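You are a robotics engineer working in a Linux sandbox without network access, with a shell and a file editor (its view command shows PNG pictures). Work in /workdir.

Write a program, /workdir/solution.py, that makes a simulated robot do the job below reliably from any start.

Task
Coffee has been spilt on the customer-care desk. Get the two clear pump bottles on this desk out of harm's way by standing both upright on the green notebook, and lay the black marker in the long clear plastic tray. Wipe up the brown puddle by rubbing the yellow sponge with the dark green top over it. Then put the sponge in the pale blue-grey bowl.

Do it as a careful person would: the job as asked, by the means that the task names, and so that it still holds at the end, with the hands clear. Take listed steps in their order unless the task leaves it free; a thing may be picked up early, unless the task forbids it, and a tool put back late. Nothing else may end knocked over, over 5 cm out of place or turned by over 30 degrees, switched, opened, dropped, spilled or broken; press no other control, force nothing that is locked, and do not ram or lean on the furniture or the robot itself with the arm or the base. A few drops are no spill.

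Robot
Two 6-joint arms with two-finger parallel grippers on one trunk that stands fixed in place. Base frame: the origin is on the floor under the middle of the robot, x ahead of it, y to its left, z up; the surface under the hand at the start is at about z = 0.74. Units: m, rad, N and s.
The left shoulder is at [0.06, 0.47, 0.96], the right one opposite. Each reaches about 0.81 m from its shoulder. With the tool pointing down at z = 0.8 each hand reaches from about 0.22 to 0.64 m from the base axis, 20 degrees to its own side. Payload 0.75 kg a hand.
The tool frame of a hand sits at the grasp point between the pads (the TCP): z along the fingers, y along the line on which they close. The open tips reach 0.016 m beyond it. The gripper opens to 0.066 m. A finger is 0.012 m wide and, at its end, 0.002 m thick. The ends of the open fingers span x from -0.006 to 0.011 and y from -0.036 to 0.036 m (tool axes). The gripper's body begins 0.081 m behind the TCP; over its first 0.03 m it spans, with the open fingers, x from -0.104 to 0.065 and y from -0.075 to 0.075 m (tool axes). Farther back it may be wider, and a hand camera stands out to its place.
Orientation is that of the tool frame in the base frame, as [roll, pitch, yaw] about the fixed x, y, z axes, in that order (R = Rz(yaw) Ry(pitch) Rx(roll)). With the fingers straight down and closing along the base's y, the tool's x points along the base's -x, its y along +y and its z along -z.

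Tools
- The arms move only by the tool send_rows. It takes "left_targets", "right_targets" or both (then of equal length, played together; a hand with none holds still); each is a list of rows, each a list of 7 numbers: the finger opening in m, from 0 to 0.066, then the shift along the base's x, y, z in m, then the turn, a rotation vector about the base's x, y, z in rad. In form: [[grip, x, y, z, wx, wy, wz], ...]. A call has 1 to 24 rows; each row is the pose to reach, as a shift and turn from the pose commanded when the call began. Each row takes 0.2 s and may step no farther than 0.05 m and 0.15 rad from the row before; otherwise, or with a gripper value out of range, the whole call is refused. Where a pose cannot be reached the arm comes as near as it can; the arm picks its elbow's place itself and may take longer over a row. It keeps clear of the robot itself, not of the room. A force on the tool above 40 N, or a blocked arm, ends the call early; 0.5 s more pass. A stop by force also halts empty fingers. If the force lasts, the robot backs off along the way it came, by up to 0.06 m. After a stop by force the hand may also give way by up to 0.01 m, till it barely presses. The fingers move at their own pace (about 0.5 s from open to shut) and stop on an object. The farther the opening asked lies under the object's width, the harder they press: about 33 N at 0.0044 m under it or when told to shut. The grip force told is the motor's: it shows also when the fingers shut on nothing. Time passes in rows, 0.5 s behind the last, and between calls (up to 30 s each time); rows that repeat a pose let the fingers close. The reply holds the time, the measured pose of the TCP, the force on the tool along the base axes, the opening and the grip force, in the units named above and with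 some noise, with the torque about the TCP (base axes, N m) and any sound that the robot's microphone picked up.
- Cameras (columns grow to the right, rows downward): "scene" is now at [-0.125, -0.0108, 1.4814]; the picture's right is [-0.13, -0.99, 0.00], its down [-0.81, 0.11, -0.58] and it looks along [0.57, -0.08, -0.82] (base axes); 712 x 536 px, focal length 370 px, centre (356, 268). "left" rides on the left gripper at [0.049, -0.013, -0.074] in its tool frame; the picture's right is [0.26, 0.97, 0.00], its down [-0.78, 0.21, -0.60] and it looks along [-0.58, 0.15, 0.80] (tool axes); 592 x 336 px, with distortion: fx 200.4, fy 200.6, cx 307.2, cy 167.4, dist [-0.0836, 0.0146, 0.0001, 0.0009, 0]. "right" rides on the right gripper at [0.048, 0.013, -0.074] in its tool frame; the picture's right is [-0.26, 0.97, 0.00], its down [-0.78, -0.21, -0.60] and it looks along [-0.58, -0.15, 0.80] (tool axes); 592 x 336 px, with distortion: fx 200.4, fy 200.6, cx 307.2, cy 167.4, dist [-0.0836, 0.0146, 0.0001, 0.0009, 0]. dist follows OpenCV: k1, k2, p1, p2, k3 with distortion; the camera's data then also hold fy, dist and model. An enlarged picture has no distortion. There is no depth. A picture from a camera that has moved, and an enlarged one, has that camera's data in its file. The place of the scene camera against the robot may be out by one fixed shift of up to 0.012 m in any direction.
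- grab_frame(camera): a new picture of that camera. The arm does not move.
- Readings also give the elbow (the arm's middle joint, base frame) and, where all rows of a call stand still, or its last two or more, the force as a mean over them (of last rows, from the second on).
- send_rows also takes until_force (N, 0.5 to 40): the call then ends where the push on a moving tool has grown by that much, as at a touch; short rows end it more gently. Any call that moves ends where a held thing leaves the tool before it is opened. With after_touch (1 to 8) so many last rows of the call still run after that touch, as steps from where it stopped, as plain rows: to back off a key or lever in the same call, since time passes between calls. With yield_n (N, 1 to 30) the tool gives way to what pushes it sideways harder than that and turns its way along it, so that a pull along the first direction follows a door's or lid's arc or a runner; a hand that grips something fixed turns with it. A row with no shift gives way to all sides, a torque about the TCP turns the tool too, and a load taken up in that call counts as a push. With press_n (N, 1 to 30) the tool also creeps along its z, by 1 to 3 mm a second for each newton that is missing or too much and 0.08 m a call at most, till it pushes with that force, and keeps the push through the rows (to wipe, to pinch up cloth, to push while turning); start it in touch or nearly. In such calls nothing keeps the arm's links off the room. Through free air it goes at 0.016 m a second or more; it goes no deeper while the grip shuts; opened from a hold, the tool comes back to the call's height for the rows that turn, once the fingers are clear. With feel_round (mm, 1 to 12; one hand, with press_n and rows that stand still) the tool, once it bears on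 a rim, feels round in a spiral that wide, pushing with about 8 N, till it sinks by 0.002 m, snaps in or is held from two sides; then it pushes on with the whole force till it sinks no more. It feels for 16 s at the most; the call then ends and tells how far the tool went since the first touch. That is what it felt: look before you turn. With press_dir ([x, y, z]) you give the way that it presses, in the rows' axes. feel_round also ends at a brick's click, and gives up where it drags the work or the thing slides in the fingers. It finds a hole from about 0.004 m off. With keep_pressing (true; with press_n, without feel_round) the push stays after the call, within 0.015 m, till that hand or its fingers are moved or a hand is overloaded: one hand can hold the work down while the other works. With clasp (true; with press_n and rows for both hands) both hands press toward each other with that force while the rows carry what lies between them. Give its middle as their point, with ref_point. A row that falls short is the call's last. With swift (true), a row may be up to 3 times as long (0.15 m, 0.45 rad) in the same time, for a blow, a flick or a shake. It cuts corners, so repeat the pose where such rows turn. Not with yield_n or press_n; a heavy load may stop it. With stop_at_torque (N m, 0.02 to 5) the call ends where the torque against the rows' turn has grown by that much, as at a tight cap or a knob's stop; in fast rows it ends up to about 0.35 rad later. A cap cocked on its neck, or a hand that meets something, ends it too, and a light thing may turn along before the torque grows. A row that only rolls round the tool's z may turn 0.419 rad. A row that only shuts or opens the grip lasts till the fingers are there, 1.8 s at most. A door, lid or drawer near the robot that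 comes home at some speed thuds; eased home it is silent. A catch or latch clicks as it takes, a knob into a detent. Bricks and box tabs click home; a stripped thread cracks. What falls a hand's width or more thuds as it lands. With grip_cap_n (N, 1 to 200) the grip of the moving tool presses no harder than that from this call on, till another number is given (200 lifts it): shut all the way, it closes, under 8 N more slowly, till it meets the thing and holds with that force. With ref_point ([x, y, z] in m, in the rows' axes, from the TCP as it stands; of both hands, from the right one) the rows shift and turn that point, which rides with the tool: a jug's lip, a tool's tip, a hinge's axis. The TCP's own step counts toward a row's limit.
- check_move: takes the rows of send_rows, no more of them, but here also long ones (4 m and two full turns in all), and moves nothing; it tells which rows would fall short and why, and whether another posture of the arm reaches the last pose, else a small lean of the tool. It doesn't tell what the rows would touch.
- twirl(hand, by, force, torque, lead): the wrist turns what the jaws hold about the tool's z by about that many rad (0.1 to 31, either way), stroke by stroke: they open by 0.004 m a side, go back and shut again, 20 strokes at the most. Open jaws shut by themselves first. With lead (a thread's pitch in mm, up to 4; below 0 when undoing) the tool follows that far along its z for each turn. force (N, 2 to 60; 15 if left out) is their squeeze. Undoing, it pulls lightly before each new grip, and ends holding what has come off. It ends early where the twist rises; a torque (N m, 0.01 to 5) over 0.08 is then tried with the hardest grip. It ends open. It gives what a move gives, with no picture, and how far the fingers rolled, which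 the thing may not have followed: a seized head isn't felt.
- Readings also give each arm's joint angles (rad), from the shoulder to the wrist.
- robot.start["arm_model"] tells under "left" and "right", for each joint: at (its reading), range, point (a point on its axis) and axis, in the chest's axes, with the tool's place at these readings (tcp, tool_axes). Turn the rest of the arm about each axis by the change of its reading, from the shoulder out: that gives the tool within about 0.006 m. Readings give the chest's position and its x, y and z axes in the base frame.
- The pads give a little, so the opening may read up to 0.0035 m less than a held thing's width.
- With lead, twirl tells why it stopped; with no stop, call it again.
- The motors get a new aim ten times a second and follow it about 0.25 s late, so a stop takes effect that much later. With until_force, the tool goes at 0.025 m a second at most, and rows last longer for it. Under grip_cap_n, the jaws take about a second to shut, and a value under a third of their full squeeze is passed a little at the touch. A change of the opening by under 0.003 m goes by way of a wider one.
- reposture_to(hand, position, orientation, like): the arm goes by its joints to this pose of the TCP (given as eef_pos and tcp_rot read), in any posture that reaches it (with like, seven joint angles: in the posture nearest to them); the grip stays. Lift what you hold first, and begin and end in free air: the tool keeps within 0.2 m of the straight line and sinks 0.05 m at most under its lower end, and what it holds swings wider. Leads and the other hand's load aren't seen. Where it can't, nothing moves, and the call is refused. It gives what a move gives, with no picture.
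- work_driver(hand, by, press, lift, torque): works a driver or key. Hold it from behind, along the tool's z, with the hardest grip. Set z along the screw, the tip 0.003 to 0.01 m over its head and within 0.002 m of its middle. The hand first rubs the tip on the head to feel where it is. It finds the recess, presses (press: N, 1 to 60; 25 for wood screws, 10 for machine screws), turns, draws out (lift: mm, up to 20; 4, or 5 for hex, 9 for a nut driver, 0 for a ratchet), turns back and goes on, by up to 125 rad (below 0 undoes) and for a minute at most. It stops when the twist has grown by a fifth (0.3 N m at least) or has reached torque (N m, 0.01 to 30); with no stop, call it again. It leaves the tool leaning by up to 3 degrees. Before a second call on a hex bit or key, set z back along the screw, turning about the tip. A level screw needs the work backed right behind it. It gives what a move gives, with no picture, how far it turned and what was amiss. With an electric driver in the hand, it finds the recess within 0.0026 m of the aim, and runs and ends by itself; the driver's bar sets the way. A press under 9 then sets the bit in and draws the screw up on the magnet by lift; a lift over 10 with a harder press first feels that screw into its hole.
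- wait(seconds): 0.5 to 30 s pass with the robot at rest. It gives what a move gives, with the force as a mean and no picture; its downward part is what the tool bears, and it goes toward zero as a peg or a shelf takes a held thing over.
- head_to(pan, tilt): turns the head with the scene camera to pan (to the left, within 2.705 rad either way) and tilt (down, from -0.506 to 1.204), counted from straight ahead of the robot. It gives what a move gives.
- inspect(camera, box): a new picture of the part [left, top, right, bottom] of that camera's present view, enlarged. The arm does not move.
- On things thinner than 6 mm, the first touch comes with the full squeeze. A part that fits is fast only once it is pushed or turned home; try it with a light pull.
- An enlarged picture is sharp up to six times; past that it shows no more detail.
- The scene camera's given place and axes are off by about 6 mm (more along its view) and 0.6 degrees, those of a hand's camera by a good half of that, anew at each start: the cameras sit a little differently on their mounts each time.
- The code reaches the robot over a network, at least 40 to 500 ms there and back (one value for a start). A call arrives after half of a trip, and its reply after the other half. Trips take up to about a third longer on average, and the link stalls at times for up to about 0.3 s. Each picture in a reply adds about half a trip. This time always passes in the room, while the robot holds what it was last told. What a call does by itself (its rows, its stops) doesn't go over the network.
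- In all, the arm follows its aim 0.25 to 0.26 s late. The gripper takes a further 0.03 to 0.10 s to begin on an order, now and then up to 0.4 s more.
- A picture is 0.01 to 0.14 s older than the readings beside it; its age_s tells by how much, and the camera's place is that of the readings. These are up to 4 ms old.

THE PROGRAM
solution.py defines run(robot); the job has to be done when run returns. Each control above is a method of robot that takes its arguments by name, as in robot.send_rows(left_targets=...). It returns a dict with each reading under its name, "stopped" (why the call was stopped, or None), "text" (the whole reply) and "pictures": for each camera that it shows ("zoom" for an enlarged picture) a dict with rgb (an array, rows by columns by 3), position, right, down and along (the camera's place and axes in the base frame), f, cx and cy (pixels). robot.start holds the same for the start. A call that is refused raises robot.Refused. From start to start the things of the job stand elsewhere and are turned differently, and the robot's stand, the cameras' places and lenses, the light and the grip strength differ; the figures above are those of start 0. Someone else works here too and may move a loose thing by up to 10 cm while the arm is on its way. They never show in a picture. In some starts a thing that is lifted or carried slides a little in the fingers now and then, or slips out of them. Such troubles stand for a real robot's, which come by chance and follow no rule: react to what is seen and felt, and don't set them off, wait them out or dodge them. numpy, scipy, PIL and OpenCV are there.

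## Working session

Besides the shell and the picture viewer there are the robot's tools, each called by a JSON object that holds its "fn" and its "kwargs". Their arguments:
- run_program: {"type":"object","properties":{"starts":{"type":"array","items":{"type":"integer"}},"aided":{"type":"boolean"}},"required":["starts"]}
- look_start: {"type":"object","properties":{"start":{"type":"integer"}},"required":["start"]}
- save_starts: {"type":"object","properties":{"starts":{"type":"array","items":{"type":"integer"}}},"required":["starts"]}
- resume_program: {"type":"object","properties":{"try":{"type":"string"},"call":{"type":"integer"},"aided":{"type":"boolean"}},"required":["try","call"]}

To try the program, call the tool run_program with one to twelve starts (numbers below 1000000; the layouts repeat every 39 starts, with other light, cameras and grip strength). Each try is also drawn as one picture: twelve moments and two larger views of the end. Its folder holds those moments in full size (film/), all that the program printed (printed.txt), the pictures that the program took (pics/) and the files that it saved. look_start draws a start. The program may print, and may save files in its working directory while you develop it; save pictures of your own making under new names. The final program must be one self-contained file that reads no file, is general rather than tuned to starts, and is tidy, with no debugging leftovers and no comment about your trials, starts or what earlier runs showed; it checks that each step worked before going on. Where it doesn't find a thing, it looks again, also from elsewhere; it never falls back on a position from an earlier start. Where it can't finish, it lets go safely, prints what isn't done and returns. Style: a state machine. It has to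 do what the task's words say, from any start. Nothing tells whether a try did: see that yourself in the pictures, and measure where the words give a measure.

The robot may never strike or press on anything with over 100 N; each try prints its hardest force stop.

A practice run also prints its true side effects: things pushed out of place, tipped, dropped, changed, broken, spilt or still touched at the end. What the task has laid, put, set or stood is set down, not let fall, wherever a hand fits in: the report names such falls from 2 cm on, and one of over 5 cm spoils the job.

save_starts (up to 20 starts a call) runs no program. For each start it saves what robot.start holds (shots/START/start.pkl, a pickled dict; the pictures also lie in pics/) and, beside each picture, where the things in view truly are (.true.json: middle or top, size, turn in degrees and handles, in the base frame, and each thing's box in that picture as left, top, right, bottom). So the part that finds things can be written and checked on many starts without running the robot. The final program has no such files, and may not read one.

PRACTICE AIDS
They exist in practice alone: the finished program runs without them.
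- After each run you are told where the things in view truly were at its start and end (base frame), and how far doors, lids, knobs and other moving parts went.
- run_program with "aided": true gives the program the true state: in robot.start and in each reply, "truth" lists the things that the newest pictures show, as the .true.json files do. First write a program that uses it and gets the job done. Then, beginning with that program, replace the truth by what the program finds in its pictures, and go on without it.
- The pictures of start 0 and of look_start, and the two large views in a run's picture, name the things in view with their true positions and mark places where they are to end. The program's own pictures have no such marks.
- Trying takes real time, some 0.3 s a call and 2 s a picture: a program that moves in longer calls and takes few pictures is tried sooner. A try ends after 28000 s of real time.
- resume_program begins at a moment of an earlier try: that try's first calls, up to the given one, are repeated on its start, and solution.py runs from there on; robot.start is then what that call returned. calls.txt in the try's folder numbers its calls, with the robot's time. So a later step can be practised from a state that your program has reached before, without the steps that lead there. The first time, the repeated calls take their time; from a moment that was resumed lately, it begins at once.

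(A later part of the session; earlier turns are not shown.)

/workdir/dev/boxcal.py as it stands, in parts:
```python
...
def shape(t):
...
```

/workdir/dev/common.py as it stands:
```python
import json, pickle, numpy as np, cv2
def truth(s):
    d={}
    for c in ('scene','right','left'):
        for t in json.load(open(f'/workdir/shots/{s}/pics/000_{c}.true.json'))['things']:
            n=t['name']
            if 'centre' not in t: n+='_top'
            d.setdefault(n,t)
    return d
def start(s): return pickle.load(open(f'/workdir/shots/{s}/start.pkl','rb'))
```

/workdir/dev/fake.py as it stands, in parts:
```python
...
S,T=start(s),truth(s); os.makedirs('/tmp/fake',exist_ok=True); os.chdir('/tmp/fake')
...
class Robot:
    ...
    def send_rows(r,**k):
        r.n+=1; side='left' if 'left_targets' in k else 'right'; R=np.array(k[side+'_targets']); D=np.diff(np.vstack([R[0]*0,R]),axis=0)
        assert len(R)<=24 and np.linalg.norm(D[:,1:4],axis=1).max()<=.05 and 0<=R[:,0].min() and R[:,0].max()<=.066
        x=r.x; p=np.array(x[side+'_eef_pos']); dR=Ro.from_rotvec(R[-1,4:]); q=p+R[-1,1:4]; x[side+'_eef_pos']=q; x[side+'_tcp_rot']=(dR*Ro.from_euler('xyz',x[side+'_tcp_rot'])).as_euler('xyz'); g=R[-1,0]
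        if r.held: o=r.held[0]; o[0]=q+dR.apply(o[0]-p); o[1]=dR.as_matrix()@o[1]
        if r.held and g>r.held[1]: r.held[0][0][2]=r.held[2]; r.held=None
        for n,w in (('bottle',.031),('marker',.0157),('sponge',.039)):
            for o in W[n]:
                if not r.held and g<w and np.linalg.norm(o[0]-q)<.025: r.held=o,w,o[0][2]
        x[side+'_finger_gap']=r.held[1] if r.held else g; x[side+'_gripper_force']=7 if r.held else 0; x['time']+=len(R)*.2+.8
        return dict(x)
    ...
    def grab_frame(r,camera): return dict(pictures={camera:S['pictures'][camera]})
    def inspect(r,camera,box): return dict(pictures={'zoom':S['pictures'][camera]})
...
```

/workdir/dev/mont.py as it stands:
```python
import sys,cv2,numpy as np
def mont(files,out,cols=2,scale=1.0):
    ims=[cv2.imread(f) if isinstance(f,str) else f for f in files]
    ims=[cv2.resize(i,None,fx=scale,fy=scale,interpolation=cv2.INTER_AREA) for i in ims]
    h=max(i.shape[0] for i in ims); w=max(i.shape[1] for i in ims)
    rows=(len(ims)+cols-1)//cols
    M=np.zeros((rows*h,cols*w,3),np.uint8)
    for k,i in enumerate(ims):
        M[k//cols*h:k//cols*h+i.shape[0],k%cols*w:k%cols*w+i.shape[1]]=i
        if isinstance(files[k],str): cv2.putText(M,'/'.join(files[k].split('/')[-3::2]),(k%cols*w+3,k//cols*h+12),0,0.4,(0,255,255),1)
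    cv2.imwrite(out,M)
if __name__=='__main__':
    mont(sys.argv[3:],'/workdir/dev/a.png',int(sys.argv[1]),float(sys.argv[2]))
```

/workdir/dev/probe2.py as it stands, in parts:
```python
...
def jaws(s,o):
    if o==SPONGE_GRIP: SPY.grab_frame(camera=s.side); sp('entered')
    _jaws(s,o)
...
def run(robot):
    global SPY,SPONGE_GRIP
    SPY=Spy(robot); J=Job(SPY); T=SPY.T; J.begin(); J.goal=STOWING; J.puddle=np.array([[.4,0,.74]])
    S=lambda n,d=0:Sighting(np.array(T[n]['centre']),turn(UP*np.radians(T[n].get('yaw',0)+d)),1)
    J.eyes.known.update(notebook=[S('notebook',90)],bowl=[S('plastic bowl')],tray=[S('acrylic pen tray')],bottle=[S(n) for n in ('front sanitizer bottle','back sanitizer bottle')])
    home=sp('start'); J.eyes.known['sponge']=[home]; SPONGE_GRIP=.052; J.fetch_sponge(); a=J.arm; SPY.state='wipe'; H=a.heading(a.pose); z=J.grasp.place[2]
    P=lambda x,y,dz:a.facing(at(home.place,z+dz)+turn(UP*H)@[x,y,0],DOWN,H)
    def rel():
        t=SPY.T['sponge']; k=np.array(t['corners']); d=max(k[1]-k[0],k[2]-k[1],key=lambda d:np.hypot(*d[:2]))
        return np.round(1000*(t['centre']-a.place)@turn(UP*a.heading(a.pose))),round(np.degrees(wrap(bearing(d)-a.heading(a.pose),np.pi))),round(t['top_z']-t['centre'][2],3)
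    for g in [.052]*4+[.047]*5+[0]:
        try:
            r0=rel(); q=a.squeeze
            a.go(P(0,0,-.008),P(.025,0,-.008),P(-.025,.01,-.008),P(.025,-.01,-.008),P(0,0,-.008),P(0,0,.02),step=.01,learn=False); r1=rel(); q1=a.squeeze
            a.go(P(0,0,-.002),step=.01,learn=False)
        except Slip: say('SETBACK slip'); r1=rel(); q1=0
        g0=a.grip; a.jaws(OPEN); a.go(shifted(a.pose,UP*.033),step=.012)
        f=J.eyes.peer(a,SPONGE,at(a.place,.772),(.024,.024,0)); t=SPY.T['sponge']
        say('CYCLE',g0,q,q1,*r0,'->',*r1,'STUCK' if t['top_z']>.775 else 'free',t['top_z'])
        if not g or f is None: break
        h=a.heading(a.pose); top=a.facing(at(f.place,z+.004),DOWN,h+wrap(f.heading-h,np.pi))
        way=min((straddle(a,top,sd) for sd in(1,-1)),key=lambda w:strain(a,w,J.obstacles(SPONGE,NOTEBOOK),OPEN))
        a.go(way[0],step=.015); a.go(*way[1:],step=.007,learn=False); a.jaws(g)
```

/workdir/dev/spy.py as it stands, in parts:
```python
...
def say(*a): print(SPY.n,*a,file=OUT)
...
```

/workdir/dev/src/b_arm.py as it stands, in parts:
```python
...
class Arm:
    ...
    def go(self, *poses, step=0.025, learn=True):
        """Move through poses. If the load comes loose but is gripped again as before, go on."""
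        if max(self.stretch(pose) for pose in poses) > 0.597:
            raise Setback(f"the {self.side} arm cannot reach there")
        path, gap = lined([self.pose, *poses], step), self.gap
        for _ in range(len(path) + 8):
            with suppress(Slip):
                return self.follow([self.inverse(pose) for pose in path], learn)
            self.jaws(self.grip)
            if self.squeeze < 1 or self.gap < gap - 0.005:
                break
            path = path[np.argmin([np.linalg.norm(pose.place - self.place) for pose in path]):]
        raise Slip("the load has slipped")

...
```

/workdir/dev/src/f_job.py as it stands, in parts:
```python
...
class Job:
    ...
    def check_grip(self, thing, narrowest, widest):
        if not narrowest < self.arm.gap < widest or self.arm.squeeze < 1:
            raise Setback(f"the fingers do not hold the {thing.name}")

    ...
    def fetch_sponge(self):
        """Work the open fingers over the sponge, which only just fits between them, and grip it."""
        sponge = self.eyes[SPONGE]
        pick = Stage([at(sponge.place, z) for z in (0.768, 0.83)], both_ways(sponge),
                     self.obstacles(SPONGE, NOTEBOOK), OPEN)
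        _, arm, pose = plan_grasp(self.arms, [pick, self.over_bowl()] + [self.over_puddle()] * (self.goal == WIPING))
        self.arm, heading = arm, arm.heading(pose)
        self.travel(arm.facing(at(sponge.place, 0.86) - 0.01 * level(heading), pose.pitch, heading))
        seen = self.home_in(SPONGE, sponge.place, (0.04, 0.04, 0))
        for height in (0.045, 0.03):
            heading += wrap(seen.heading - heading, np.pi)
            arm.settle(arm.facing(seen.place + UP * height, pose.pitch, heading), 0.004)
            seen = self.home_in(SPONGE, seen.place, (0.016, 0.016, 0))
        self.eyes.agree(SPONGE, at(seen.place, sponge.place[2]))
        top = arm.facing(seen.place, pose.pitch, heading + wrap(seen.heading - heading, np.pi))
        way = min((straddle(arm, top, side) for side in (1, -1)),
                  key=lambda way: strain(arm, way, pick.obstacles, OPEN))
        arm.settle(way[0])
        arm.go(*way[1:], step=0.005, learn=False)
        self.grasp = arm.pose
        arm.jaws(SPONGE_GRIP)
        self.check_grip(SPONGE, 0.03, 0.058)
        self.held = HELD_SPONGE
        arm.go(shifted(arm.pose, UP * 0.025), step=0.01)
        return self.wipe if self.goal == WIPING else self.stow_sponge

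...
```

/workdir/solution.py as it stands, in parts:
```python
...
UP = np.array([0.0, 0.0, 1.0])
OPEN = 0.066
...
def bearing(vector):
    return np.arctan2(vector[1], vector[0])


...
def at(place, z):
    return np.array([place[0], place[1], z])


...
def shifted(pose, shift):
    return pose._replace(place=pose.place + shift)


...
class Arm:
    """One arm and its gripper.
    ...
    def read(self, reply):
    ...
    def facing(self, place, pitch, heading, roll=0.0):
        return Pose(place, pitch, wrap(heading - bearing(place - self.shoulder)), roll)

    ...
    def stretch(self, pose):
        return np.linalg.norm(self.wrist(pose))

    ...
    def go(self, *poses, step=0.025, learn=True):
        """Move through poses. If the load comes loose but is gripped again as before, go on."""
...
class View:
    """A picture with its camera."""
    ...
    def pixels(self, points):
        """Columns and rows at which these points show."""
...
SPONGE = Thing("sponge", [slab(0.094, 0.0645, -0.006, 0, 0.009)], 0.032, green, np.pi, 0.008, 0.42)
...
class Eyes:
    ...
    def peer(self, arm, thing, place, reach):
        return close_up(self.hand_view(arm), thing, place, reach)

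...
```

```bash
cd /workdir/runs; for s in 3 26; do echo == $s $(grep -c "left the tool" 018_start$s/out.txt); grep -E "CYCLE|SETB" 018_start$s/out.txt | cut -c1-200; done; grep "left the tool" 017_start17/out.txt | cut -d' ' -f1 | tr '\n' ' '; echo; grep "left the tool" 017_start2/out.txt | cut -d' ' -f1 | tr '\n' ' '
```

```text
== 3 0
24 CYCLE 0.052 3.5 3.4 [-1. -9. -9.] 2 0.016 -> [-1. -9. -9.] 2 0.016 STUCK 0.787
33 CYCLE 0.052 3.8 3.6 [ -3.  -9. -10.] 6 0.016 -> [ -3.  -9. -10.] 5 0.016 STUCK 0.785
42 CYCLE 0.052 4.3 3.4 [ -3.  -9. -10.] 2 0.016 -> [ -2.  -9. -10.] 2 0.016 STUCK 0.788
51 CYCLE 0.052 3.7 3.8 [-3. -9. -9.] 4 0.016 -> [ -3.  -9. -10.] 4 0.016 STUCK 0.784
60 CYCLE 0.052 3.4 3.5 [ -2.  -9. -11.] 1 0.016 -> [ -1.  -9. -10.] 2 0.016 STUCK 0.788
69 CYCLE 0.047 4.6 4.7 [ -2.  -9. -10.] 4 0.017 -> [ -2.  -9. -10.] 4 0.017 STUCK 0.787
78 CYCLE 0.047 4.7 5.1 [-3. -9. -9.] 4 0.016 -> [ -2.  -9. -10.] 5 0.017 free 0.772
87 CYCLE 0.047 4.9 4.4 [ 0. -9. -9.] 3 0.016 -> [ 0. -9. -9.] 3 0.016 free 0.772
96 CYCLE 0.047 4.8 5.3 [-0. -8. -8.] 3 0.016 -> [ 1. -9. -8.] 3 0.016 free 0.772
105 CYCLE 0.047 4.8 5.1 [ 1. -8. -9.] 4 0.016 -> [ 1. -9. -9.] 3 0.017 free 0.772
== 26 0
25 CYCLE 0.052 3.5 3.5 [  1.   3. -12.] 2 0.016 -> [  1.   3. -12.] 2 0.016 free 0.772
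34 CYCLE 0.052 3.9 3.4 [ -1.   3. -13.] 1 0.016 -> [ -1.   3. -13.] 1 0.016 free 0.772
43 CYCLE 0.052 4.1 4.1 [  2.   3. -12.] 2 0.016 -> [  2.   3. -11.] 2 0.016 free 0.772
52 CYCLE 0.052 3.9 3.6 [ -1.   3. -11.] 1 0.016 -> [ -1.   3. -11.] 0 0.016 STUCK 0.785
61 CYCLE 0.052 3.8 3.7 [ -3.   2. -11.] 4 0.016 -> [ -3.   2. -11.] 4 0.016 free 0.772
70 CYCLE 0.047 5.2 4.6 [  2.   2. -12.] 1 0.017 -> [  0.   3. -12.] 1 0.016 free 0.772
79 CYCLE 0.047 4.6 4.4 [  1.   3. -13.] 2 0.016 -> [  0.   3. -14.] 2 0.017 free 0.772
88 CYCLE 0.047 4.5 4.3 [ -1.   3. -13.] 1 0.016 -> [ -0.   3. -13.] 1 0.016 free 0.772
97 CYCLE 0.047 5.1 4.5 [ -0.   2. -10.] 1 0.016 -> [ -1.   3. -10.] 2 0.017 STUCK 0.787
106 CYCLE 0.047 5.0 4.6 [  3.   3. -12.] 1 0.016 -> [  2.   3. -12.] 1 0.017 STUCK 0.789
16 35 54 56 83 102 103 104 123 141 142 143 162 191 192 
16 17 18 19 20 39 40 41 42 43 62 63 81 82 83 87 104 105 106 107 126 127 128 129 130 133 134 135 136 141 142 160 161 162 190 191 192 193 194 195 196 197 198 199 200 201 202 203 204 220 221 
```

```bash
cd /workdir/dev; sed -n 21,25p ../runs/018_start3/calls.txt; cat > probe3.py <<'EOF'

def run(robot):
    R,L=Arm(robot,'right'),Arm(robot,'left'); ims=[]
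    def zoom(cam,place,k):
        v=View(robot.grab_frame(camera=cam)['pictures'][cam]); size=np.array(v.rgb.shape[1::-1]); half=size/2/k; m=np.clip(v.pixels(place),half,size-half)
        r=robot.inspect(camera=cam,box=np.round(np.r_[m-half,m+half]).astype(int).tolist()); ims.append(cv2.resize(np.uint8(r['pictures']['zoom']['rgb'])[...,::-1],(592,336)))
        print([(t['centre'],t['top_z'],t['corners']) for t in r['truth'] if t['name']=='sponge'])
    print(R.place,R.pose,R.gap); c=R.place-UP*.018
    zoom('right',c+R.axes[:,1]*.03,6); zoom('right',c-R.axes[:,1]*.03,6)
    p=L.facing(np.array([.2,.12,.9]),.6,bearing(c-[.2,.12,0]))
    L.go(shifted(p,UP*.1),p); zoom('left',c,6)
    p=L.facing(np.array([.40,.04,.84]),.9,bearing(c-[.40,.04,0]))
    L.go(shifted(L.pose,[.1,.1,.05]),shifted(p,[0,.1,.08]),p); zoom('left',c,4)
    cv2.imwrite('z.png',np.vstack([np.hstack(ims[:2]),np.hstack(ims[2:])]))
EOF
cat src/*.py probe3.py > ../solution.py; python - <<'EOF'
from lib import *
class R: start=start(3); Refused=KeyError
L=Arm(R,'left'); c=np.array([.303,-.072,0])
for q,pi in (([.2,.12,.9],.6),([.4,.04,.84],.9)): p=L.facing(np.array(q),pi,bearing(c-q)); print(L.stretch(p),p.swing)
EOF
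```

```text
21 48.0 s send_rows
22 49.1 s send_rows
23 51.4 s send_rows
24 51.6 s grab_frame
25 54.5 s send_rows
0.22030885876345538 0.11188074997510977
0.5401935680401868 -1.3827936764146114
```

{"fn": "resume_program", "kwargs": {"try": "018_start3", "call": 23, "aided": true}}

```text
start 3: the program ran to its end; ended at 66 s after 12 calls; force stops 0; side effects: sponge is still touched; picture: runs/019_start3/film.png
truly, at the start (base frame, m): front sanitizer bottle middle [0.559, -0.025, 0.835], turned -22.0 degrees; notebook middle [0.352, 0.15, 0.746], turned -32.0 degrees; back sanitizer bottle middle [0.658, -0.102, 0.831], turned 111.0 degrees; marker middle [0.48, -0.333, 0.749], turned -180.0 degrees; acrylic pen tray top [0.402, -0.43, 0.743], turned 180.0 degrees; sponge middle [0.303, -0.072, 0.756]; plastic bowl middle [0.349, -0.262, 0.768], turned 168.0 degrees; front sanitizer bottle pump middle [0.555, -0.027, 0.95], slid to -0.0 (shut 0.0, open 0.013); extension card middle [0.56, 0.16, 0.74], turned -94.0 degrees; acrylic pen tray middle [0.402, -0.43, 0.764], turned 180.0 degrees; back sanitizer bottle pump middle [0.656, -0.098, 0.942], slid to -0.0 (shut 0.0, open 0.013); marker cap middle [0.479, -0.381, 0.75], turned -180.0 degrees; ticket card middle [0.57, 0.32, 0.74], turned -87.0 degrees; control key middle [0.591, -0.434, 0.754], slid to 0.0 (shut 0.0, open 0.003); caps key middle [0.616, -0.406, 0.756], slid to 0.0 (shut 0.0, open 0.003); shift key middle [0.609, -0.424, 0.755], slid to 0.0 (shut 0.0, open 0.003)
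truly, at the end (base frame, m): front sanitizer bottle middle [0.559, -0.025, 0.835], turned -22.0 degrees; notebook middle [0.352, 0.15, 0.746], turned -32.0 degrees; back sanitizer bottle middle [0.658, -0.102, 0.831], turned 111.0 degrees; marker middle [0.48, -0.333, 0.749], turned -180.0 degrees; acrylic pen tray top [0.402, -0.43, 0.743], turned 180.0 degrees; sponge middle [0.301, -0.083, 0.764]; plastic bowl middle [0.349, -0.262, 0.768], turned 168.0 degrees; front sanitizer bottle pump middle [0.555, -0.027, 0.95], slid to -0.0 (shut 0.0, open 0.013); extension card middle [0.56, 0.16, 0.74], turned -94.0 degrees; ticket card middle [0.57, 0.32, 0.74], turned -87.0 degrees; marker cap middle [0.479, -0.381, 0.75], turned -180.0 degrees; acrylic pen tray middle [0.402, -0.43, 0.764], turned 180.0 degrees; back sanitizer bottle pump middle [0.656, -0.098, 0.942], slid to -0.0 (shut 0.0, open 0.013); pencil middle [0.68, 0.308, 0.743], turned 180.0 degrees; escape key middle [0.644, -0.352, 0.759], slid to 0.0 (shut 0.0, open 0.003); tick key middle [0.632, -0.37, 0.758], slid to 0.0 (shut 0.0, open 0.003)
truly, parts that move: front sanitizer bottle pump slides from 0 (shut) to 13 (open) mm: -0 at the start, -0 to -0 on the way, -0 at the end; back sanitizer bottle pump slides from 0 (shut) to 13 (open) mm: -0 at the start, -0 to -0 on the way, -0 at the end; control key slides from 0 (shut) to 3 (open) mm: 0 at the start, 0 to 0 on the way, 0 at the end; caps key slides from 0 (shut) to 3 (open) mm: 0 at the start, 0 to 0 on the way, 0 at the end; shift key slides from 0 (shut) to 3 (open) mm: 0 at the start, 0 to 0 on the way, 0 at the end; tab key slides from 0 (shut) to 3 (open) mm: 0 at the start, 0 to 0 on the way, 0 at the end; function key slides from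 0 (shut) to 3 (open) mm: 0 at the start, 0 to 0 on the way, 0 at the end; alt key slides from 0 (shut) to 3 (open) mm: 0 at the start, 0 to 0 on the way, 0 at the end
[ 0.305  -0.0695  0.7978] Pose(place=array([ 0.305 , -0.0695,  0.7978]), pitch=np.float64(1.5687962955167982), swing=np.float64(-1.1663740306750976), roll=0.0) 0.066
[([0.301, -0.082, 0.763], 0.787, [[0.256, -0.114, 0.754], [0.345, -0.115, 0.76], [0.345, -0.051, 0.772], [0.256, -0.05, 0.767]])]
[([0.301, -0.082, 0.763], 0.787, [[0.256, -0.114, 0.754], [0.345, -0.115, 0.76], [0.345, -0.051, 0.772], [0.256, -0.05, 0.767]])]
[([0.301, -0.083, 0.764], 0.787, [[0.256, -0.114, 0.755], [0.345, -0.115, 0.76], [0.346, -0.051, 0.772], [0.256, -0.05, 0.767]])]
[([0.301, -0.083, 0.764], 0.787, [[0.256, -0.114, 0.755], [0.345, -0.116, 0.76], [0.346, -0.051, 0.772], [0.256, -0.05, 0.767]])]
```

View /workdir/runs/019_start3/z.png

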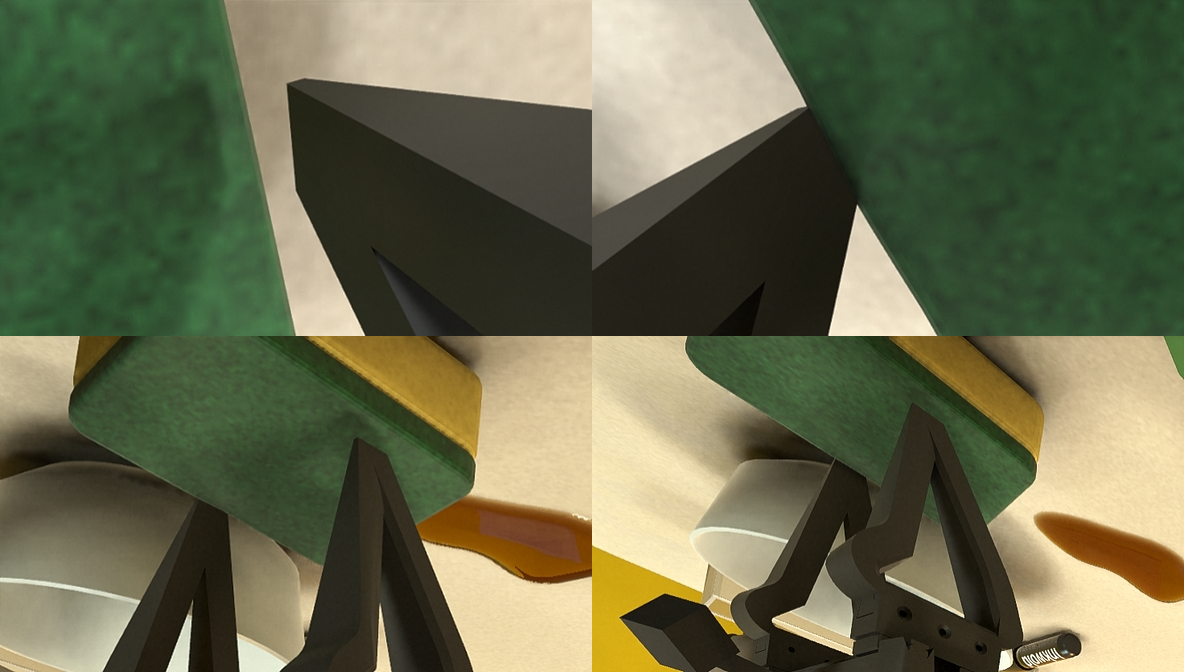

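```bash
cd /workdir/dev; python - <<'EOF'
s=open('/workdir/dev/probe2.py').read()
i=s.index('    for g in [.052]*4'); j=s.index('        if not g or f is None')
s=s[:i]+'''    for g in [.052]*11+[0]:
        a.go(P(0,0,-.002),step=.01,learn=False); a.jaws(OPEN); a.go(shifted(a.pose,UP*.033),step=.012); line=[]
        def st(): SPY.grab_frame(camera=a.side); return SPY.T['sponge']['top_z']
        top=st(); line.append(top)
        for k in range(3):
            if top<.775: break
            a.jaws(.052); line+=['|',a.squeeze,SPY.T['sponge']['top_z']]
            if a.squeeze<.8: a.jaws(.004); line+=[a.squeeze,a.gap,st()]
            a.jaws(OPEN); top=st(); line+=['open',top]
        f=J.eyes.peer(a,SPONGE,at(a.place,.772),(.04,.04,0))
        say('CYCLE',*line,*rel())
'''+s[j:]
open('/workdir/dev/probe4.py','w').write(s)
EOF
sed -i "s/('sponge',.039)/('sponge',.053)/" fake.py
cat src/*.py spy.py probe4.py > ../solution.py; python fake.py 3 2>&1 | tail -3
```

```text
ok 87 moves 208 s
```

{"fn": "run_program", "kwargs": {"starts": [3,26], "aided": true}}

```text
start 3: the program ran to its end; ended at 118 s after 70 calls; force stops 0; side effects: sponge is still touched; picture: runs/020_start3/film.png
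truly, at the start (base frame, m): front sanitizer bottle middle [0.559, -0.025, 0.835], turned -22.0 degrees; notebook middle [0.352, 0.15, 0.746], turned -32.0 degrees; back sanitizer bottle middle [0.658, -0.102, 0.831], turned 111.0 degrees; marker middle [0.48, -0.333, 0.749], turned -180.0 degrees; acrylic pen tray top [0.402, -0.43, 0.743], turned 180.0 degrees; sponge middle [0.303, -0.072, 0.756]; plastic bowl middle [0.349, -0.262, 0.768], turned 168.0 degrees; front sanitizer bottle pump middle [0.555, -0.027, 0.95], slid to -0.0 (shut 0.0, open 0.013); extension card middle [0.56, 0.16, 0.74], turned -94.0 degrees; acrylic pen tray middle [0.402, -0.43, 0.764], turned 180.0 degrees; back sanitizer bottle pump middle [0.656, -0.098, 0.942], slid to -0.0 (shut 0.0, open 0.013); marker cap middle [0.479, -0.381, 0.75], turned -180.0 degrees; ticket card middle [0.57, 0.32, 0.74], turned -87.0 degrees; control key middle [0.591, -0.434, 0.754], slid to 0.0 (shut 0.0, open 0.003); caps key middle [0.616, -0.406, 0.756], slid to 0.0 (shut 0.0, open 0.003); shift key middle [0.609, -0.424, 0.755], slid to 0.0 (shut 0.0, open 0.003)
truly, at the end (base frame, m): front sanitizer bottle middle [0.559, -0.025, 0.835], turned -22.0 degrees; notebook middle [0.352, 0.15, 0.746], turned -32.0 degrees; back sanitizer bottle middle [0.658, -0.102, 0.831], turned 111.0 degrees; marker middle [0.48, -0.333, 0.749], turned -180.0 degrees; acrylic pen tray top [0.402, -0.43, 0.743], turned 180.0 degrees; sponge middle [0.3, -0.016, 0.763]; plastic bowl middle [0.349, -0.262, 0.768], turned 168.0 degrees; front sanitizer bottle pump middle [0.555, -0.027, 0.95], slid to -0.0 (shut 0.0, open 0.013); extension card middle [0.56, 0.16, 0.74], turned -94.0 degrees; marker cap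 middle [0.479, -0.381, 0.75], turned -180.0 degrees; acrylic pen tray middle [0.402, -0.43, 0.764], turned 180.0 degrees; back sanitizer bottle pump middle [0.656, -0.098, 0.942], slid to -0.0 (shut 0.0, open 0.013); mug middle [0.59, 0.63, 0.787], turned 20.0 degrees; escape key middle [0.644, -0.352, 0.759], slid to 0.0 (shut 0.0, open 0.003); tick key middle [0.632, -0.37, 0.758], slid to 0.0 (shut 0.0, open 0.003); tab key middle [0.625, -0.389, 0.757], slid to 0.0 (shut 0.0, open 0.003)
truly, parts that move: front sanitizer bottle pump slides from 0 (shut) to 13 (open) mm: -0 at the start, -0 to -0 on the way, -0 at the end; back sanitizer bottle pump slides from 0 (shut) to 13 (open) mm: -0 at the start, -0 to -0 on the way, -0 at the end; control key slides from 0 (shut) to 3 (open) mm: 0 at the start, 0 to 0 on the way, 0 at the end; caps key slides from 0 (shut) to 3 (open) mm: 0 at the start, 0 to 0 on the way, 0 at the end; shift key slides from 0 (shut) to 3 (open) mm: 0 at the start, 0 to 0 on the way, 0 at the end; tab key slides from 0 (shut) to 3 (open) mm: 0 at the start, 0 to 0 on the way, 0 at the end; function key slides from 0 (shut) to 3 (open) mm: 0 at the start, 0 to 0 on the way, 0 at the end; alt key slides from 0 (shut) to 3 (open) mm: 0 at the start, 0 to 0 on the way, 0 at the end

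start 26: the program ran to its end; ended at 206 s after 120 calls; force stops 0; side effects: none; picture: runs/020_start26/film.png
truly, at the start (base frame, m): front sanitizer bottle middle [0.54, 0.081, 0.835], turned 63.0 degrees; notebook middle [0.402, 0.33, 0.746], turned -164.0 degrees; back sanitizer bottle middle [0.63, 0.054, 0.831], turned -74.0 degrees; marker middle [0.48, -0.183, 0.749], turned -180.0 degrees; acrylic pen tray top [0.403, -0.28, 0.743], turned -180.0 degrees; sponge middle [0.31, 0.092, 0.756]; plastic bowl middle [0.356, -0.106, 0.768], turned -12.0 degrees; front sanitizer bottle pump middle [0.541, 0.077, 0.95], slid to -0.0 (shut 0.0, open 0.013); back sanitizer bottle pump middle [0.631, 0.05, 0.942], slid to -0.0 (shut 0.0, open 0.013); acrylic pen tray middle [0.403, -0.28, 0.764], turned -180.0 degrees; marker cap middle [0.479, -0.23, 0.75], turned -180.0 degrees; extension card middle [0.56, 0.31, 0.74], turned -94.0 degrees; tick key middle [0.632, -0.22, 0.758], slid to 0.0 (shut 0.0, open 0.003); escape key middle [0.644, -0.202, 0.759], slid to 0.0 (shut 0.0, open 0.003); control key middle [0.591, -0.284, 0.754], slid to 0.0 (shut 0.0, open 0.003); tab key middle [0.625, -0.238, 0.757], slid to 0.0 (shut 0.0, open 0.003)
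truly, at the end (base frame, m): front sanitizer bottle middle [0.54, 0.081, 0.835], turned 63.0 degrees; notebook middle [0.402, 0.33, 0.746], turned -164.0 degrees; back sanitizer bottle middle [0.63, 0.054, 0.831], turned -74.0 degrees; marker middle [0.48, -0.183, 0.749], turned -180.0 degrees; acrylic pen tray top [0.403, -0.28, 0.743], turned -180.0 degrees; sponge middle [0.311, 0.087, 0.756]; plastic bowl middle [0.356, -0.106, 0.768], turned -12.0 degrees; front sanitizer bottle pump middle [0.541, 0.077, 0.95], slid to -0.0 (shut 0.0, open 0.013); back sanitizer bottle pump middle [0.631, 0.05, 0.942], slid to -0.0 (shut 0.0, open 0.013); marker cap middle [0.479, -0.23, 0.75], turned -180.0 degrees; acrylic pen tray middle [0.403, -0.28, 0.764], turned -180.0 degrees
truly, parts that move: front sanitizer bottle pump slides from 0 (shut) to 13 (open) mm: -0 at the start, -0 to -0 on the way, -0 at the end; back sanitizer bottle pump slides from 0 (shut) to 13 (open) mm: -0 at the start, -0 to -0 on the way, -0 at the end; tick key slides from 0 (shut) to 3 (open) mm: 0 at the start, 0 to 0 on the way, 0 at the end; escape key slides from 0 (shut) to 3 (open) mm: 0 at the start, 0 to 0 on the way, 0 at the end; control key slides from 0 (shut) to 3 (open) mm: 0 at the start, 0 to 0 on the way, 0 at the end; tab key slides from 0 (shut) to 3 (open) mm: 0 at the start, 0 to 0 on the way, 0 at the end; caps key slides from 0 (shut) to 3 (open) mm: 0 at the start, 0 to 0 on the way, 0 at the end
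```

```bash
cd /workdir/runs; for s in 3 26; do echo == $s $(grep -c "left the tool" 020_start$s/out.txt); grep -E "CYCLE|SETB" 020_start$s/out.txt | cut -c1-200; done
```

```text
== 3 0
23 CYCLE 0.772 [  0. -10. -41.] 3 0.016
34 CYCLE 0.793 | 1.6 0.792 open 0.772 [ -1.  -5. -41.] 6 0.016
47 CYCLE 0.789 | 0.0 0.789 1.1 0.0034 0.785 open 0.772 [ -3.  12. -43.] 9 0.016
70 CYCLE 0.789 | 0.0 0.788 1.3 0.0043 0.785 open 0.789 | 0.1 0.789 0.0 0.004 0.787 open 0.786 | 0.1 0.786 0.0 0.0036 0.785 open 0.785 [-11.  54. -37.] 11 0.022
== 26 0
24 CYCLE 0.772 [  0.   2. -43.] 1 0.016
37 CYCLE 0.795 | 0.2 0.772 0.0 0.0036 0.772 open 0.772 [  0.   1. -45.] 9 0.016
45 CYCLE 0.772 [  3.   4. -45.] 1 0.016
53 CYCLE 0.772 [  1.   3. -43.] 2 0.016
61 CYCLE 0.772 [  2.   3. -45.] 2 0.016
69 CYCLE 0.772 [ 11.   2. -46.] -4 0.016
80 CYCLE 0.794 | 1.3 0.792 open 0.772 [ -1.   6. -44.] 10 0.016
88 CYCLE 0.772 [ -0.   2. -44.] 2 0.016
96 CYCLE 0.772 [ -5.   3. -46.] 0 0.016
104 CYCLE 0.772 [  1.   4. -45.] 2 0.016
112 CYCLE 0.772 [  1.   1. -44.] 3 0.016
120 CYCLE 0.772 [  3.   5. -44.] 2 0.016
```

```bash
cd /workdir/dev; sed -i 's/self.squeeze < 1 or/self.squeeze < 0.6 or/' src/b_arm.py; sed -i 's/self.arm.squeeze < 1:/self.arm.squeeze < 0.6:/; s/check_grip(SPONGE, 0.03, 0.058)/check_grip(SPONGE, 0.03, 0.064)/' src/f_job.py
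sed -i 's/SPONGE_GRIP=.052/SPONGE_GRIP=.06/; s/\[.052\]\*4+\[.047\]\*5+\[0\]/[.06]*9+[0]/' probe2.py; sed -i "s/('sponge',.053)/('sponge',.061)/" fake.py
cat src/*.py spy.py probe2.py > ../solution.py; python fake.py 3 2>&1 | tail -3
```

```text
ok 95 moves 253 s
```

{"fn": "run_program", "kwargs": {"starts": [2,3,17], "aided": true}}

```text
start 2: the program ran to its end; ended at 73 s after 32 calls; force stops 0; side effects: sponge tipped; picture: runs/021_start2/film.png
truly, at the start (base frame, m): front sanitizer bottle middle [0.546, 0.078, 0.835], turned 77.0 degrees; notebook middle [0.363, 0.242, 0.746], turned 35.0 degrees; back sanitizer bottle middle [0.574, -0.08, 0.831], turned -122.0 degrees; marker middle [0.48, -0.233, 0.749], turned -180.0 degrees; acrylic pen tray top [0.402, -0.33, 0.743], turned 180.0 degrees; sponge middle [0.31, 0.016, 0.756]; plastic bowl middle [0.342, -0.167, 0.768], turned 8.0 degrees; back sanitizer bottle pump middle [0.572, -0.084, 0.942], slid to -0.0 (shut 0.0, open 0.013); acrylic pen tray middle [0.402, -0.33, 0.764], turned 180.0 degrees; marker cap middle [0.479, -0.281, 0.75], turned -180.0 degrees; mug middle [0.59, 0.73, 0.787], turned 20.0 degrees; front sanitizer bottle pump middle [0.548, 0.074, 0.95], slid to -0.0 (shut 0.0, open 0.013); control key middle [0.591, -0.334, 0.754], slid to 0.0 (shut 0.0, open 0.003); caps key middle [0.616, -0.306, 0.756], slid to 0.0 (shut 0.0, open 0.003); shift key middle [0.609, -0.324, 0.755], slid to 0.0 (shut 0.0, open 0.003); tab key middle [0.625, -0.289, 0.757], slid to 0.0 (shut 0.0, open 0.003)
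truly, at the end (base frame, m): front sanitizer bottle middle [0.546, 0.078, 0.835], turned 77.0 degrees; notebook middle [0.363, 0.242, 0.746], turned 35.0 degrees; back sanitizer bottle middle [0.574, -0.08, 0.831], turned -122.0 degrees; marker middle [0.48, -0.233, 0.749], turned -180.0 degrees; acrylic pen tray top [0.402, -0.33, 0.743], turned 180.0 degrees; sponge middle [0.297, 0.007, 0.773]; plastic bowl middle [0.342, -0.167, 0.768], turned 8.0 degrees; front sanitizer bottle pump middle [0.548, 0.074, 0.95], slid to -0.0 (shut 0.0, open 0.013); back sanitizer bottle pump middle [0.572, -0.084, 0.942], slid to -0.0 (shut 0.0, open 0.013); marker cap middle [0.479, -0.281, 0.75], turned -180.0 degrees; acrylic pen tray middle [0.402, -0.33, 0.764], turned 180.0 degrees; extension card middle [0.56, 0.26, 0.74], turned -94.0 degrees; escape key middle [0.644, -0.252, 0.759], slid to 0.0 (shut 0.0, open 0.003); tick key middle [0.632, -0.27, 0.758], slid to 0.0 (shut 0.0, open 0.003); tab key middle [0.625, -0.289, 0.757], slid to 0.0 (shut 0.0, open 0.003); caps key middle [0.616, -0.306, 0.756], slid to 0.0 (shut 0.0, open 0.003)
truly, parts that move: back sanitizer bottle pump slides from 0 (shut) to 13 (open) mm: -0 at the start, -0 to -0 on the way, -0 at the end; front sanitizer bottle pump slides from 0 (shut) to 13 (open) mm: -0 at the start, -0 to -0 on the way, -0 at the end; control key slides from 0 (shut) to 3 (open) mm: 0 at the start, 0 to 0 on the way, 0 at the end; caps key slides from 0 (shut) to 3 (open) mm: 0 at the start, 0 to 0 on the way, 0 at the end; shift key slides from 0 (shut) to 3 (open) mm: 0 at the start, 0 to 0 on the way, 0 at the end; tab key slides from 0 (shut) to 3 (open) mm: 0 at the start, 0 to 0 on the way, 0 at the end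; tick key slides from 0 (shut) to 3 (open) mm: 0 at the start, 0 to 0 on the way, 0 at the end; escape key slides from 0 (shut) to 3 (open) mm: 0 at the start, 0 to 0 on the way, 0 at the end

start 3: the program ran to its end; ended at 252 s after 105 calls; force stops 0; side effects: sponge is still touched; picture: runs/021_start3/film.png
truly, at the start (base frame, m): front sanitizer bottle middle [0.559, -0.025, 0.835], turned -22.0 degrees; notebook middle [0.352, 0.15, 0.746], turned -32.0 degrees; back sanitizer bottle middle [0.658, -0.102, 0.831], turned 111.0 degrees; marker middle [0.48, -0.333, 0.749], turned -180.0 degrees; acrylic pen tray top [0.402, -0.43, 0.743], turned 180.0 degrees; sponge middle [0.303, -0.072, 0.756]; plastic bowl middle [0.349, -0.262, 0.768], turned 168.0 degrees; front sanitizer bottle pump middle [0.555, -0.027, 0.95], slid to -0.0 (shut 0.0, open 0.013); extension card middle [0.56, 0.16, 0.74], turned -94.0 degrees; acrylic pen tray middle [0.402, -0.43, 0.764], turned 180.0 degrees; back sanitizer bottle pump middle [0.656, -0.098, 0.942], slid to -0.0 (shut 0.0, open 0.013); marker cap middle [0.479, -0.381, 0.75], turned -180.0 degrees; ticket card middle [0.57, 0.32, 0.74], turned -87.0 degrees; control key middle [0.591, -0.434, 0.754], slid to 0.0 (shut 0.0, open 0.003); caps key middle [0.616, -0.406, 0.756], slid to 0.0 (shut 0.0, open 0.003); shift key middle [0.609, -0.424, 0.755], slid to 0.0 (shut 0.0, open 0.003)
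truly, at the end (base frame, m): front sanitizer bottle middle [0.559, -0.025, 0.835], turned -22.0 degrees; notebook middle [0.352, 0.15, 0.746], turned -32.0 degrees; back sanitizer bottle middle [0.658, -0.102, 0.831], turned 111.0 degrees; marker middle [0.48, -0.333, 0.749], turned -180.0 degrees; acrylic pen tray top [0.402, -0.43, 0.743], turned 180.0 degrees; sponge middle [0.309, -0.084, 0.763]; plastic bowl middle [0.349, -0.262, 0.768], turned 168.0 degrees; front sanitizer bottle pump middle [0.555, -0.027, 0.95], slid to -0.0 (shut 0.0, open 0.013); marker cap middle [0.479, -0.381, 0.75], turned -180.0 degrees; extension card middle [0.56, 0.16, 0.74], turned -94.0 degrees; acrylic pen tray middle [0.402, -0.43, 0.764], turned 180.0 degrees; back sanitizer bottle pump middle [0.656, -0.098, 0.942], slid to -0.0 (shut 0.0, open 0.013); mug middle [0.59, 0.63, 0.787], turned 20.0 degrees; escape key middle [0.644, -0.352, 0.759], slid to 0.0 (shut 0.0, open 0.003); tick key middle [0.632, -0.37, 0.758], slid to 0.0 (shut 0.0, open 0.003); tab key middle [0.625, -0.389, 0.757], slid to 0.0 (shut 0.0, open 0.003)
truly, parts that move: front sanitizer bottle pump slides from 0 (shut) to 13 (open) mm: -0 at the start, -0 to -0 on the way, -0 at the end; back sanitizer bottle pump slides from 0 (shut) to 13 (open) mm: -0 at the start, -0 to -0 on the way, -0 at the end; control key slides from 0 (shut) to 3 (open) mm: 0 at the start, 0 to 0 on the way, 0 at the end; caps key slides from 0 (shut) to 3 (open) mm: 0 at the start, 0 to 0 on the way, 0 at the end; shift key slides from 0 (shut) to 3 (open) mm: 0 at the start, 0 to 0 on the way, 0 at the end; tab key slides from 0 (shut) to 3 (open) mm: 0 at the start, 0 to 0 on the way, 0 at the end; function key slides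 from 0 (shut) to 3 (open) mm: 0 at the start, 0 to 0 on the way, 0 at the end; alt key slides from 0 (shut) to 3 (open) mm: 0 at the start, 0 to 0 on the way, 0 at the end

start 17: the program ran to its end; ended at 259 s after 104 calls; force stops 0; side effects: none; picture: runs/021_start17/film.png
truly, at the start (base frame, m): front sanitizer bottle middle [0.571, -0.044, 0.835], turned 30.0 degrees; notebook middle [0.366, 0.177, 0.746], turned 33.0 degrees; back sanitizer bottle middle [0.606, -0.139, 0.831], turned 76.0 degrees; marker middle [0.53, -0.333, 0.749], turned -180.0 degrees; acrylic pen tray top [0.452, -0.43, 0.743], turned 180.0 degrees; sponge middle [0.333, -0.121, 0.756]; plastic bowl middle [0.39, -0.26, 0.768], turned 180.0 degrees; back sanitizer bottle pump middle [0.607, -0.135, 0.942], slid to -0.0 (shut 0.0, open 0.013); front sanitizer bottle pump middle [0.57, -0.048, 0.95], slid to -0.0 (shut 0.0, open 0.013); mug middle [0.64, 0.63, 0.787], turned 20.0 degrees; acrylic pen tray middle [0.452, -0.43, 0.764], turned 180.0 degrees; marker cap middle [0.529, -0.381, 0.75], turned -180.0 degrees; coaching phone speaker key middle [0.691, 0.731, 0.78], slid to 0.0 (shut 0.0, open 0.002); coaching phone mute key middle [0.709, 0.731, 0.801], slid to 0.0 (shut 0.0, open 0.002); coaching phone hold key middle [0.727, 0.731, 0.823], slid to 0.0 (shut 0.0, open 0.002); coaching phone hash key middle [0.691, 0.765, 0.78], slid to 0.0 (shut 0.0, open 0.002)
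truly, at the end (base frame, m): front sanitizer bottle middle [0.571, -0.044, 0.835], turned 30.0 degrees; notebook middle [0.366, 0.177, 0.746], turned 33.0 degrees; back sanitizer bottle middle [0.606, -0.139, 0.831], turned 76.0 degrees; marker middle [0.53, -0.333, 0.749], turned -180.0 degrees; sponge middle [0.337, -0.117, 0.756]; plastic bowl middle [0.39, -0.26, 0.768], turned 180.0 degrees; front sanitizer bottle pump middle [0.57, -0.048, 0.95], slid to -0.0 (shut 0.0, open 0.013); back sanitizer bottle pump middle [0.607, -0.135, 0.942], slid to -0.0 (shut 0.0, open 0.013); marker cap middle [0.529, -0.381, 0.75], turned -180.0 degrees; acrylic pen tray middle [0.452, -0.43, 0.764], turned 180.0 degrees; extension card middle [0.61, 0.16, 0.74], turned -94.0 degrees; tab key middle [0.675, -0.389, 0.757], slid to 0.0 (shut 0.0, open 0.003); mug middle [0.64, 0.63, 0.787], turned 20.0 degrees; caps key middle [0.666, -0.406, 0.756], slid to 0.0 (shut 0.0, open 0.003); shift key middle [0.659, -0.424, 0.755], slid to 0.0 (shut 0.0, open 0.003)
truly, parts that move: back sanitizer bottle pump slides from 0 (shut) to 13 (open) mm: -0 at the start, -0 to -0 on the way, -0 at the end; front sanitizer bottle pump slides from 0 (shut) to 13 (open) mm: -0 at the start, -0 to -0 on the way, -0 at the end; coaching phone speaker key slides from 0 (shut) to 2 (open) mm: 0 at the start, 0 to 0 on the way, 0 at the end; coaching phone mute key slides from 0 (shut) to 2 (open) mm: 0 at the start, 0 to 0 on the way, 0 at the end; coaching phone hold key slides from 0 (shut) to 2 (open) mm: 0 at the start, 0 to 0 on the way, 0 at the end; coaching phone hash key slides from 0 (shut) to 2 (open) mm: 0 at the start, 0 to 0 on the way, 0 at the end; control key slides from 0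 (shut) to 3 (open) mm: 0 at the start, 0 to 0 on the way, 0 at the end; caps key slides from 0 (shut) to 3 (open) mm: 0 at the start, 0 to 0 on the way, 0 at the end
```

```bash
cd /workdir/runs; for s in 2 3 17; do echo == $s $(grep "left the tool" 021_start$s/out.txt | cut -d' ' -f1); grep -E "CYCLE|SETB" 021_start$s/out.txt | tr -s ' ' | sed 's/\.\([] ]\)/\1/g; s/CYCLE 0.06//' | cut -c1-200; done
```

```text
== 2
23  2.6 1.1 [ 7 -8 -14] 1 0.019 -> [ 3 -8 -3] 0 0.016 free 0.772
32  0.1 0.1 [ 6 -22 6] 0 0.032 -> [ 0 -17 -13] -7 0.032 STUCK 0.805
== 3
24  1.4 1.2 [-1 -9 -9] 3 0.015 -> [-2 -9 -6] 2 0.017 STUCK 0.782
33  1.6 1.0 [ 2 -8 -10] 4 0.016 -> [ 1 -9 -4] 4 0.016 free 0.772
42  1.4 1.8 [ 1 -9 -9] 4 0.016 -> [ 1 -9 -5] 4 0.017 STUCK 0.794
51  1.3 1.4 [ 5 -8 -8] 1 0.016 -> [ 5 -9 -4] 1 0.016 STUCK 0.782
60  1.3 1.3 [ 3 -9 -10] 4 0.016 -> [ 3 -8 -5] 3 0.017 STUCK 0.787
69  1.2 1.4 [ 7 -8 -9] 3 0.016 -> [ 6 -9 -5] 2 0.018 STUCK 0.786
78  1.4 1.2 [ 7 -8 -10] 3 0.016 -> [ 6 -8 -4] 3 0.016 STUCK 0.787
87  1.5 1.0 [ 8 -8 -10] 3 0.016 -> [ 8 -8 -4] 3 0.016 STUCK 0.786
96  1.1 1.1 [ 8 -8 -8] 4 0.016 -> [ 7 -8 -5] 3 0.017 STUCK 0.784
105  1.0 1.7 [ 8 -8 -9] 5 0.016 -> [ 7 -8 -4] 4 0.016 STUCK 0.786
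== 17
23  1.6 0.8 [ 2 0 -10] -1 0.015 -> [ 1 0 -5] -2 0.016 STUCK 0.781
32  1.1 1.6 [ -2 1 -10] -2 0.016 -> [-2 1 -6] -3 0.016 free 0.772
41  2.1 0.2 [ -1 1 -11] -1 0.016 -> [-1 0 -2] -2 0.017 STUCK 0.789
50  1.9 1.0 [ 1 1 -11] -4 0.016 -> [ 0 1 -6] -4 0.016 free 0.772
59  2.4 2.3 [ 1 0 -11] -1 0.016 -> [-1 1 -5] -2 0.017 free 0.772
68  2.4 1.2 [ 1 1 -10] -1 0.016 -> [ 0 1 -5] -2 0.016 STUCK 0.783
77  0.6 0.3 [ 2 1 -10] -2 0.016 -> [ 3 1 -5] -1 0.018 STUCK 0.782
86  1.5 1.6 [ 5 0 -9] -1 0.015 -> [ 4 1 -5] -2 0.016 free 0.772
95  3.0 2.3 [ 1 0 -10] 0 0.016 -> [ 2 0 -5] -1 0.018 STUCK 0.784
104  2.0 2.3 [ 3 1 -11] -2 0.016 -> [ 5 0 -6] -2 0.019 free 0.772
```

```bash
cd /workdir/runs; grep -E "^([89]|1[0-7]|2[2-7]) " 021_start2/out.txt | cut -c1-125 | sed 's/ F \[.*\]//'; grep -E "^(13|14|15) " 017_start2/out.txt | cut -c1-125 | sed 's/ F \[.*\]//'
```

```text
8  see 008:left sponge 0.96 [0.3096 0.0256 0.771 ] h123 tilt0.8 [-0. 10. 15.]
9   go l [0.3096 0.0256 0.816 ] p90 s4 n1 err [ 0.3 -1.2  0.3] gap 0.066 0.0
10  see 010:left sponge 0.96 [0.3117 0.0245 0.771 ] h123 tilt0.8 [ 2.  8. 15.]
11   go l [0.3117 0.0245 0.801 ] p90 s4 n1 err [-0.1 -0.9  1.8] gap 0.066 0.0
12  see 012:left sponge 0.96 [0.3124 0.0243 0.771 ] h123 tilt0.9 [ 2.  8. 15.]
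13   go l [0.3241 0.0283 0.8046] p90 s2 n1 err [ 0.9 -0.4 -0.5] gap 0.066 0.1
14 MOVED sponge [0.31, 0.016, 0.756] [0.3, 0.006, 0.756] None
15   go l [0.304  0.0153 0.767 ] p90 s5 n4 err [-1.9  0.2 -0.7] gap 0.066 0.1
16  jaws 0.06 gap 0.0584 2.3
17 MOVED sponge [0.299, 0.006, 0.757] [0.3, 0.005, 0.777] None
17   go l [0.3025 0.0151 0.7918] p90 s5 n1 err [ 0.  -0.1 -0.4] gap 0.0577 2.6
22   go l [0.3101 0.016  0.7969] p90 s4 n1 err [ 0.  -0.2 -1.7] gap 0.066 0.1
23  see 023:left sponge 0.96 [0.308  0.0175 0.7713] h122 tilt1.0 [ 3.  9. 15.]
23 CYCLE 0.06 2.6 1.1 [  7.  -8. -14.] 1 0.019 -> [ 3. -8. -3.] 0 0.016 free 0.772
24   go l [0.3197 0.0214 0.804 ] p90 s2 n1 err [0.3 0.7 0.9] gap 0.066 0.1
25   go l [0.2994 0.0086 0.7663] p90 s5 n4 err [-0.7  0.3  0. ] gap 0.066 0.2
26  jaws 0.06 gap 0.06 0.1
13   go l [0.3242 0.0283 0.8046] p90 s2 n1 err [ 1.3 -0.9 -0.5] gap 0.066 0.1
14 MOVED sponge [0.31, 0.016, 0.756] [0.299, 0.006, 0.756] None
15   go l [0.3041 0.0153 0.7669] p90 s5 n4 err [-1.4 -0.1 -1.2] gap 0.066 0.1
```

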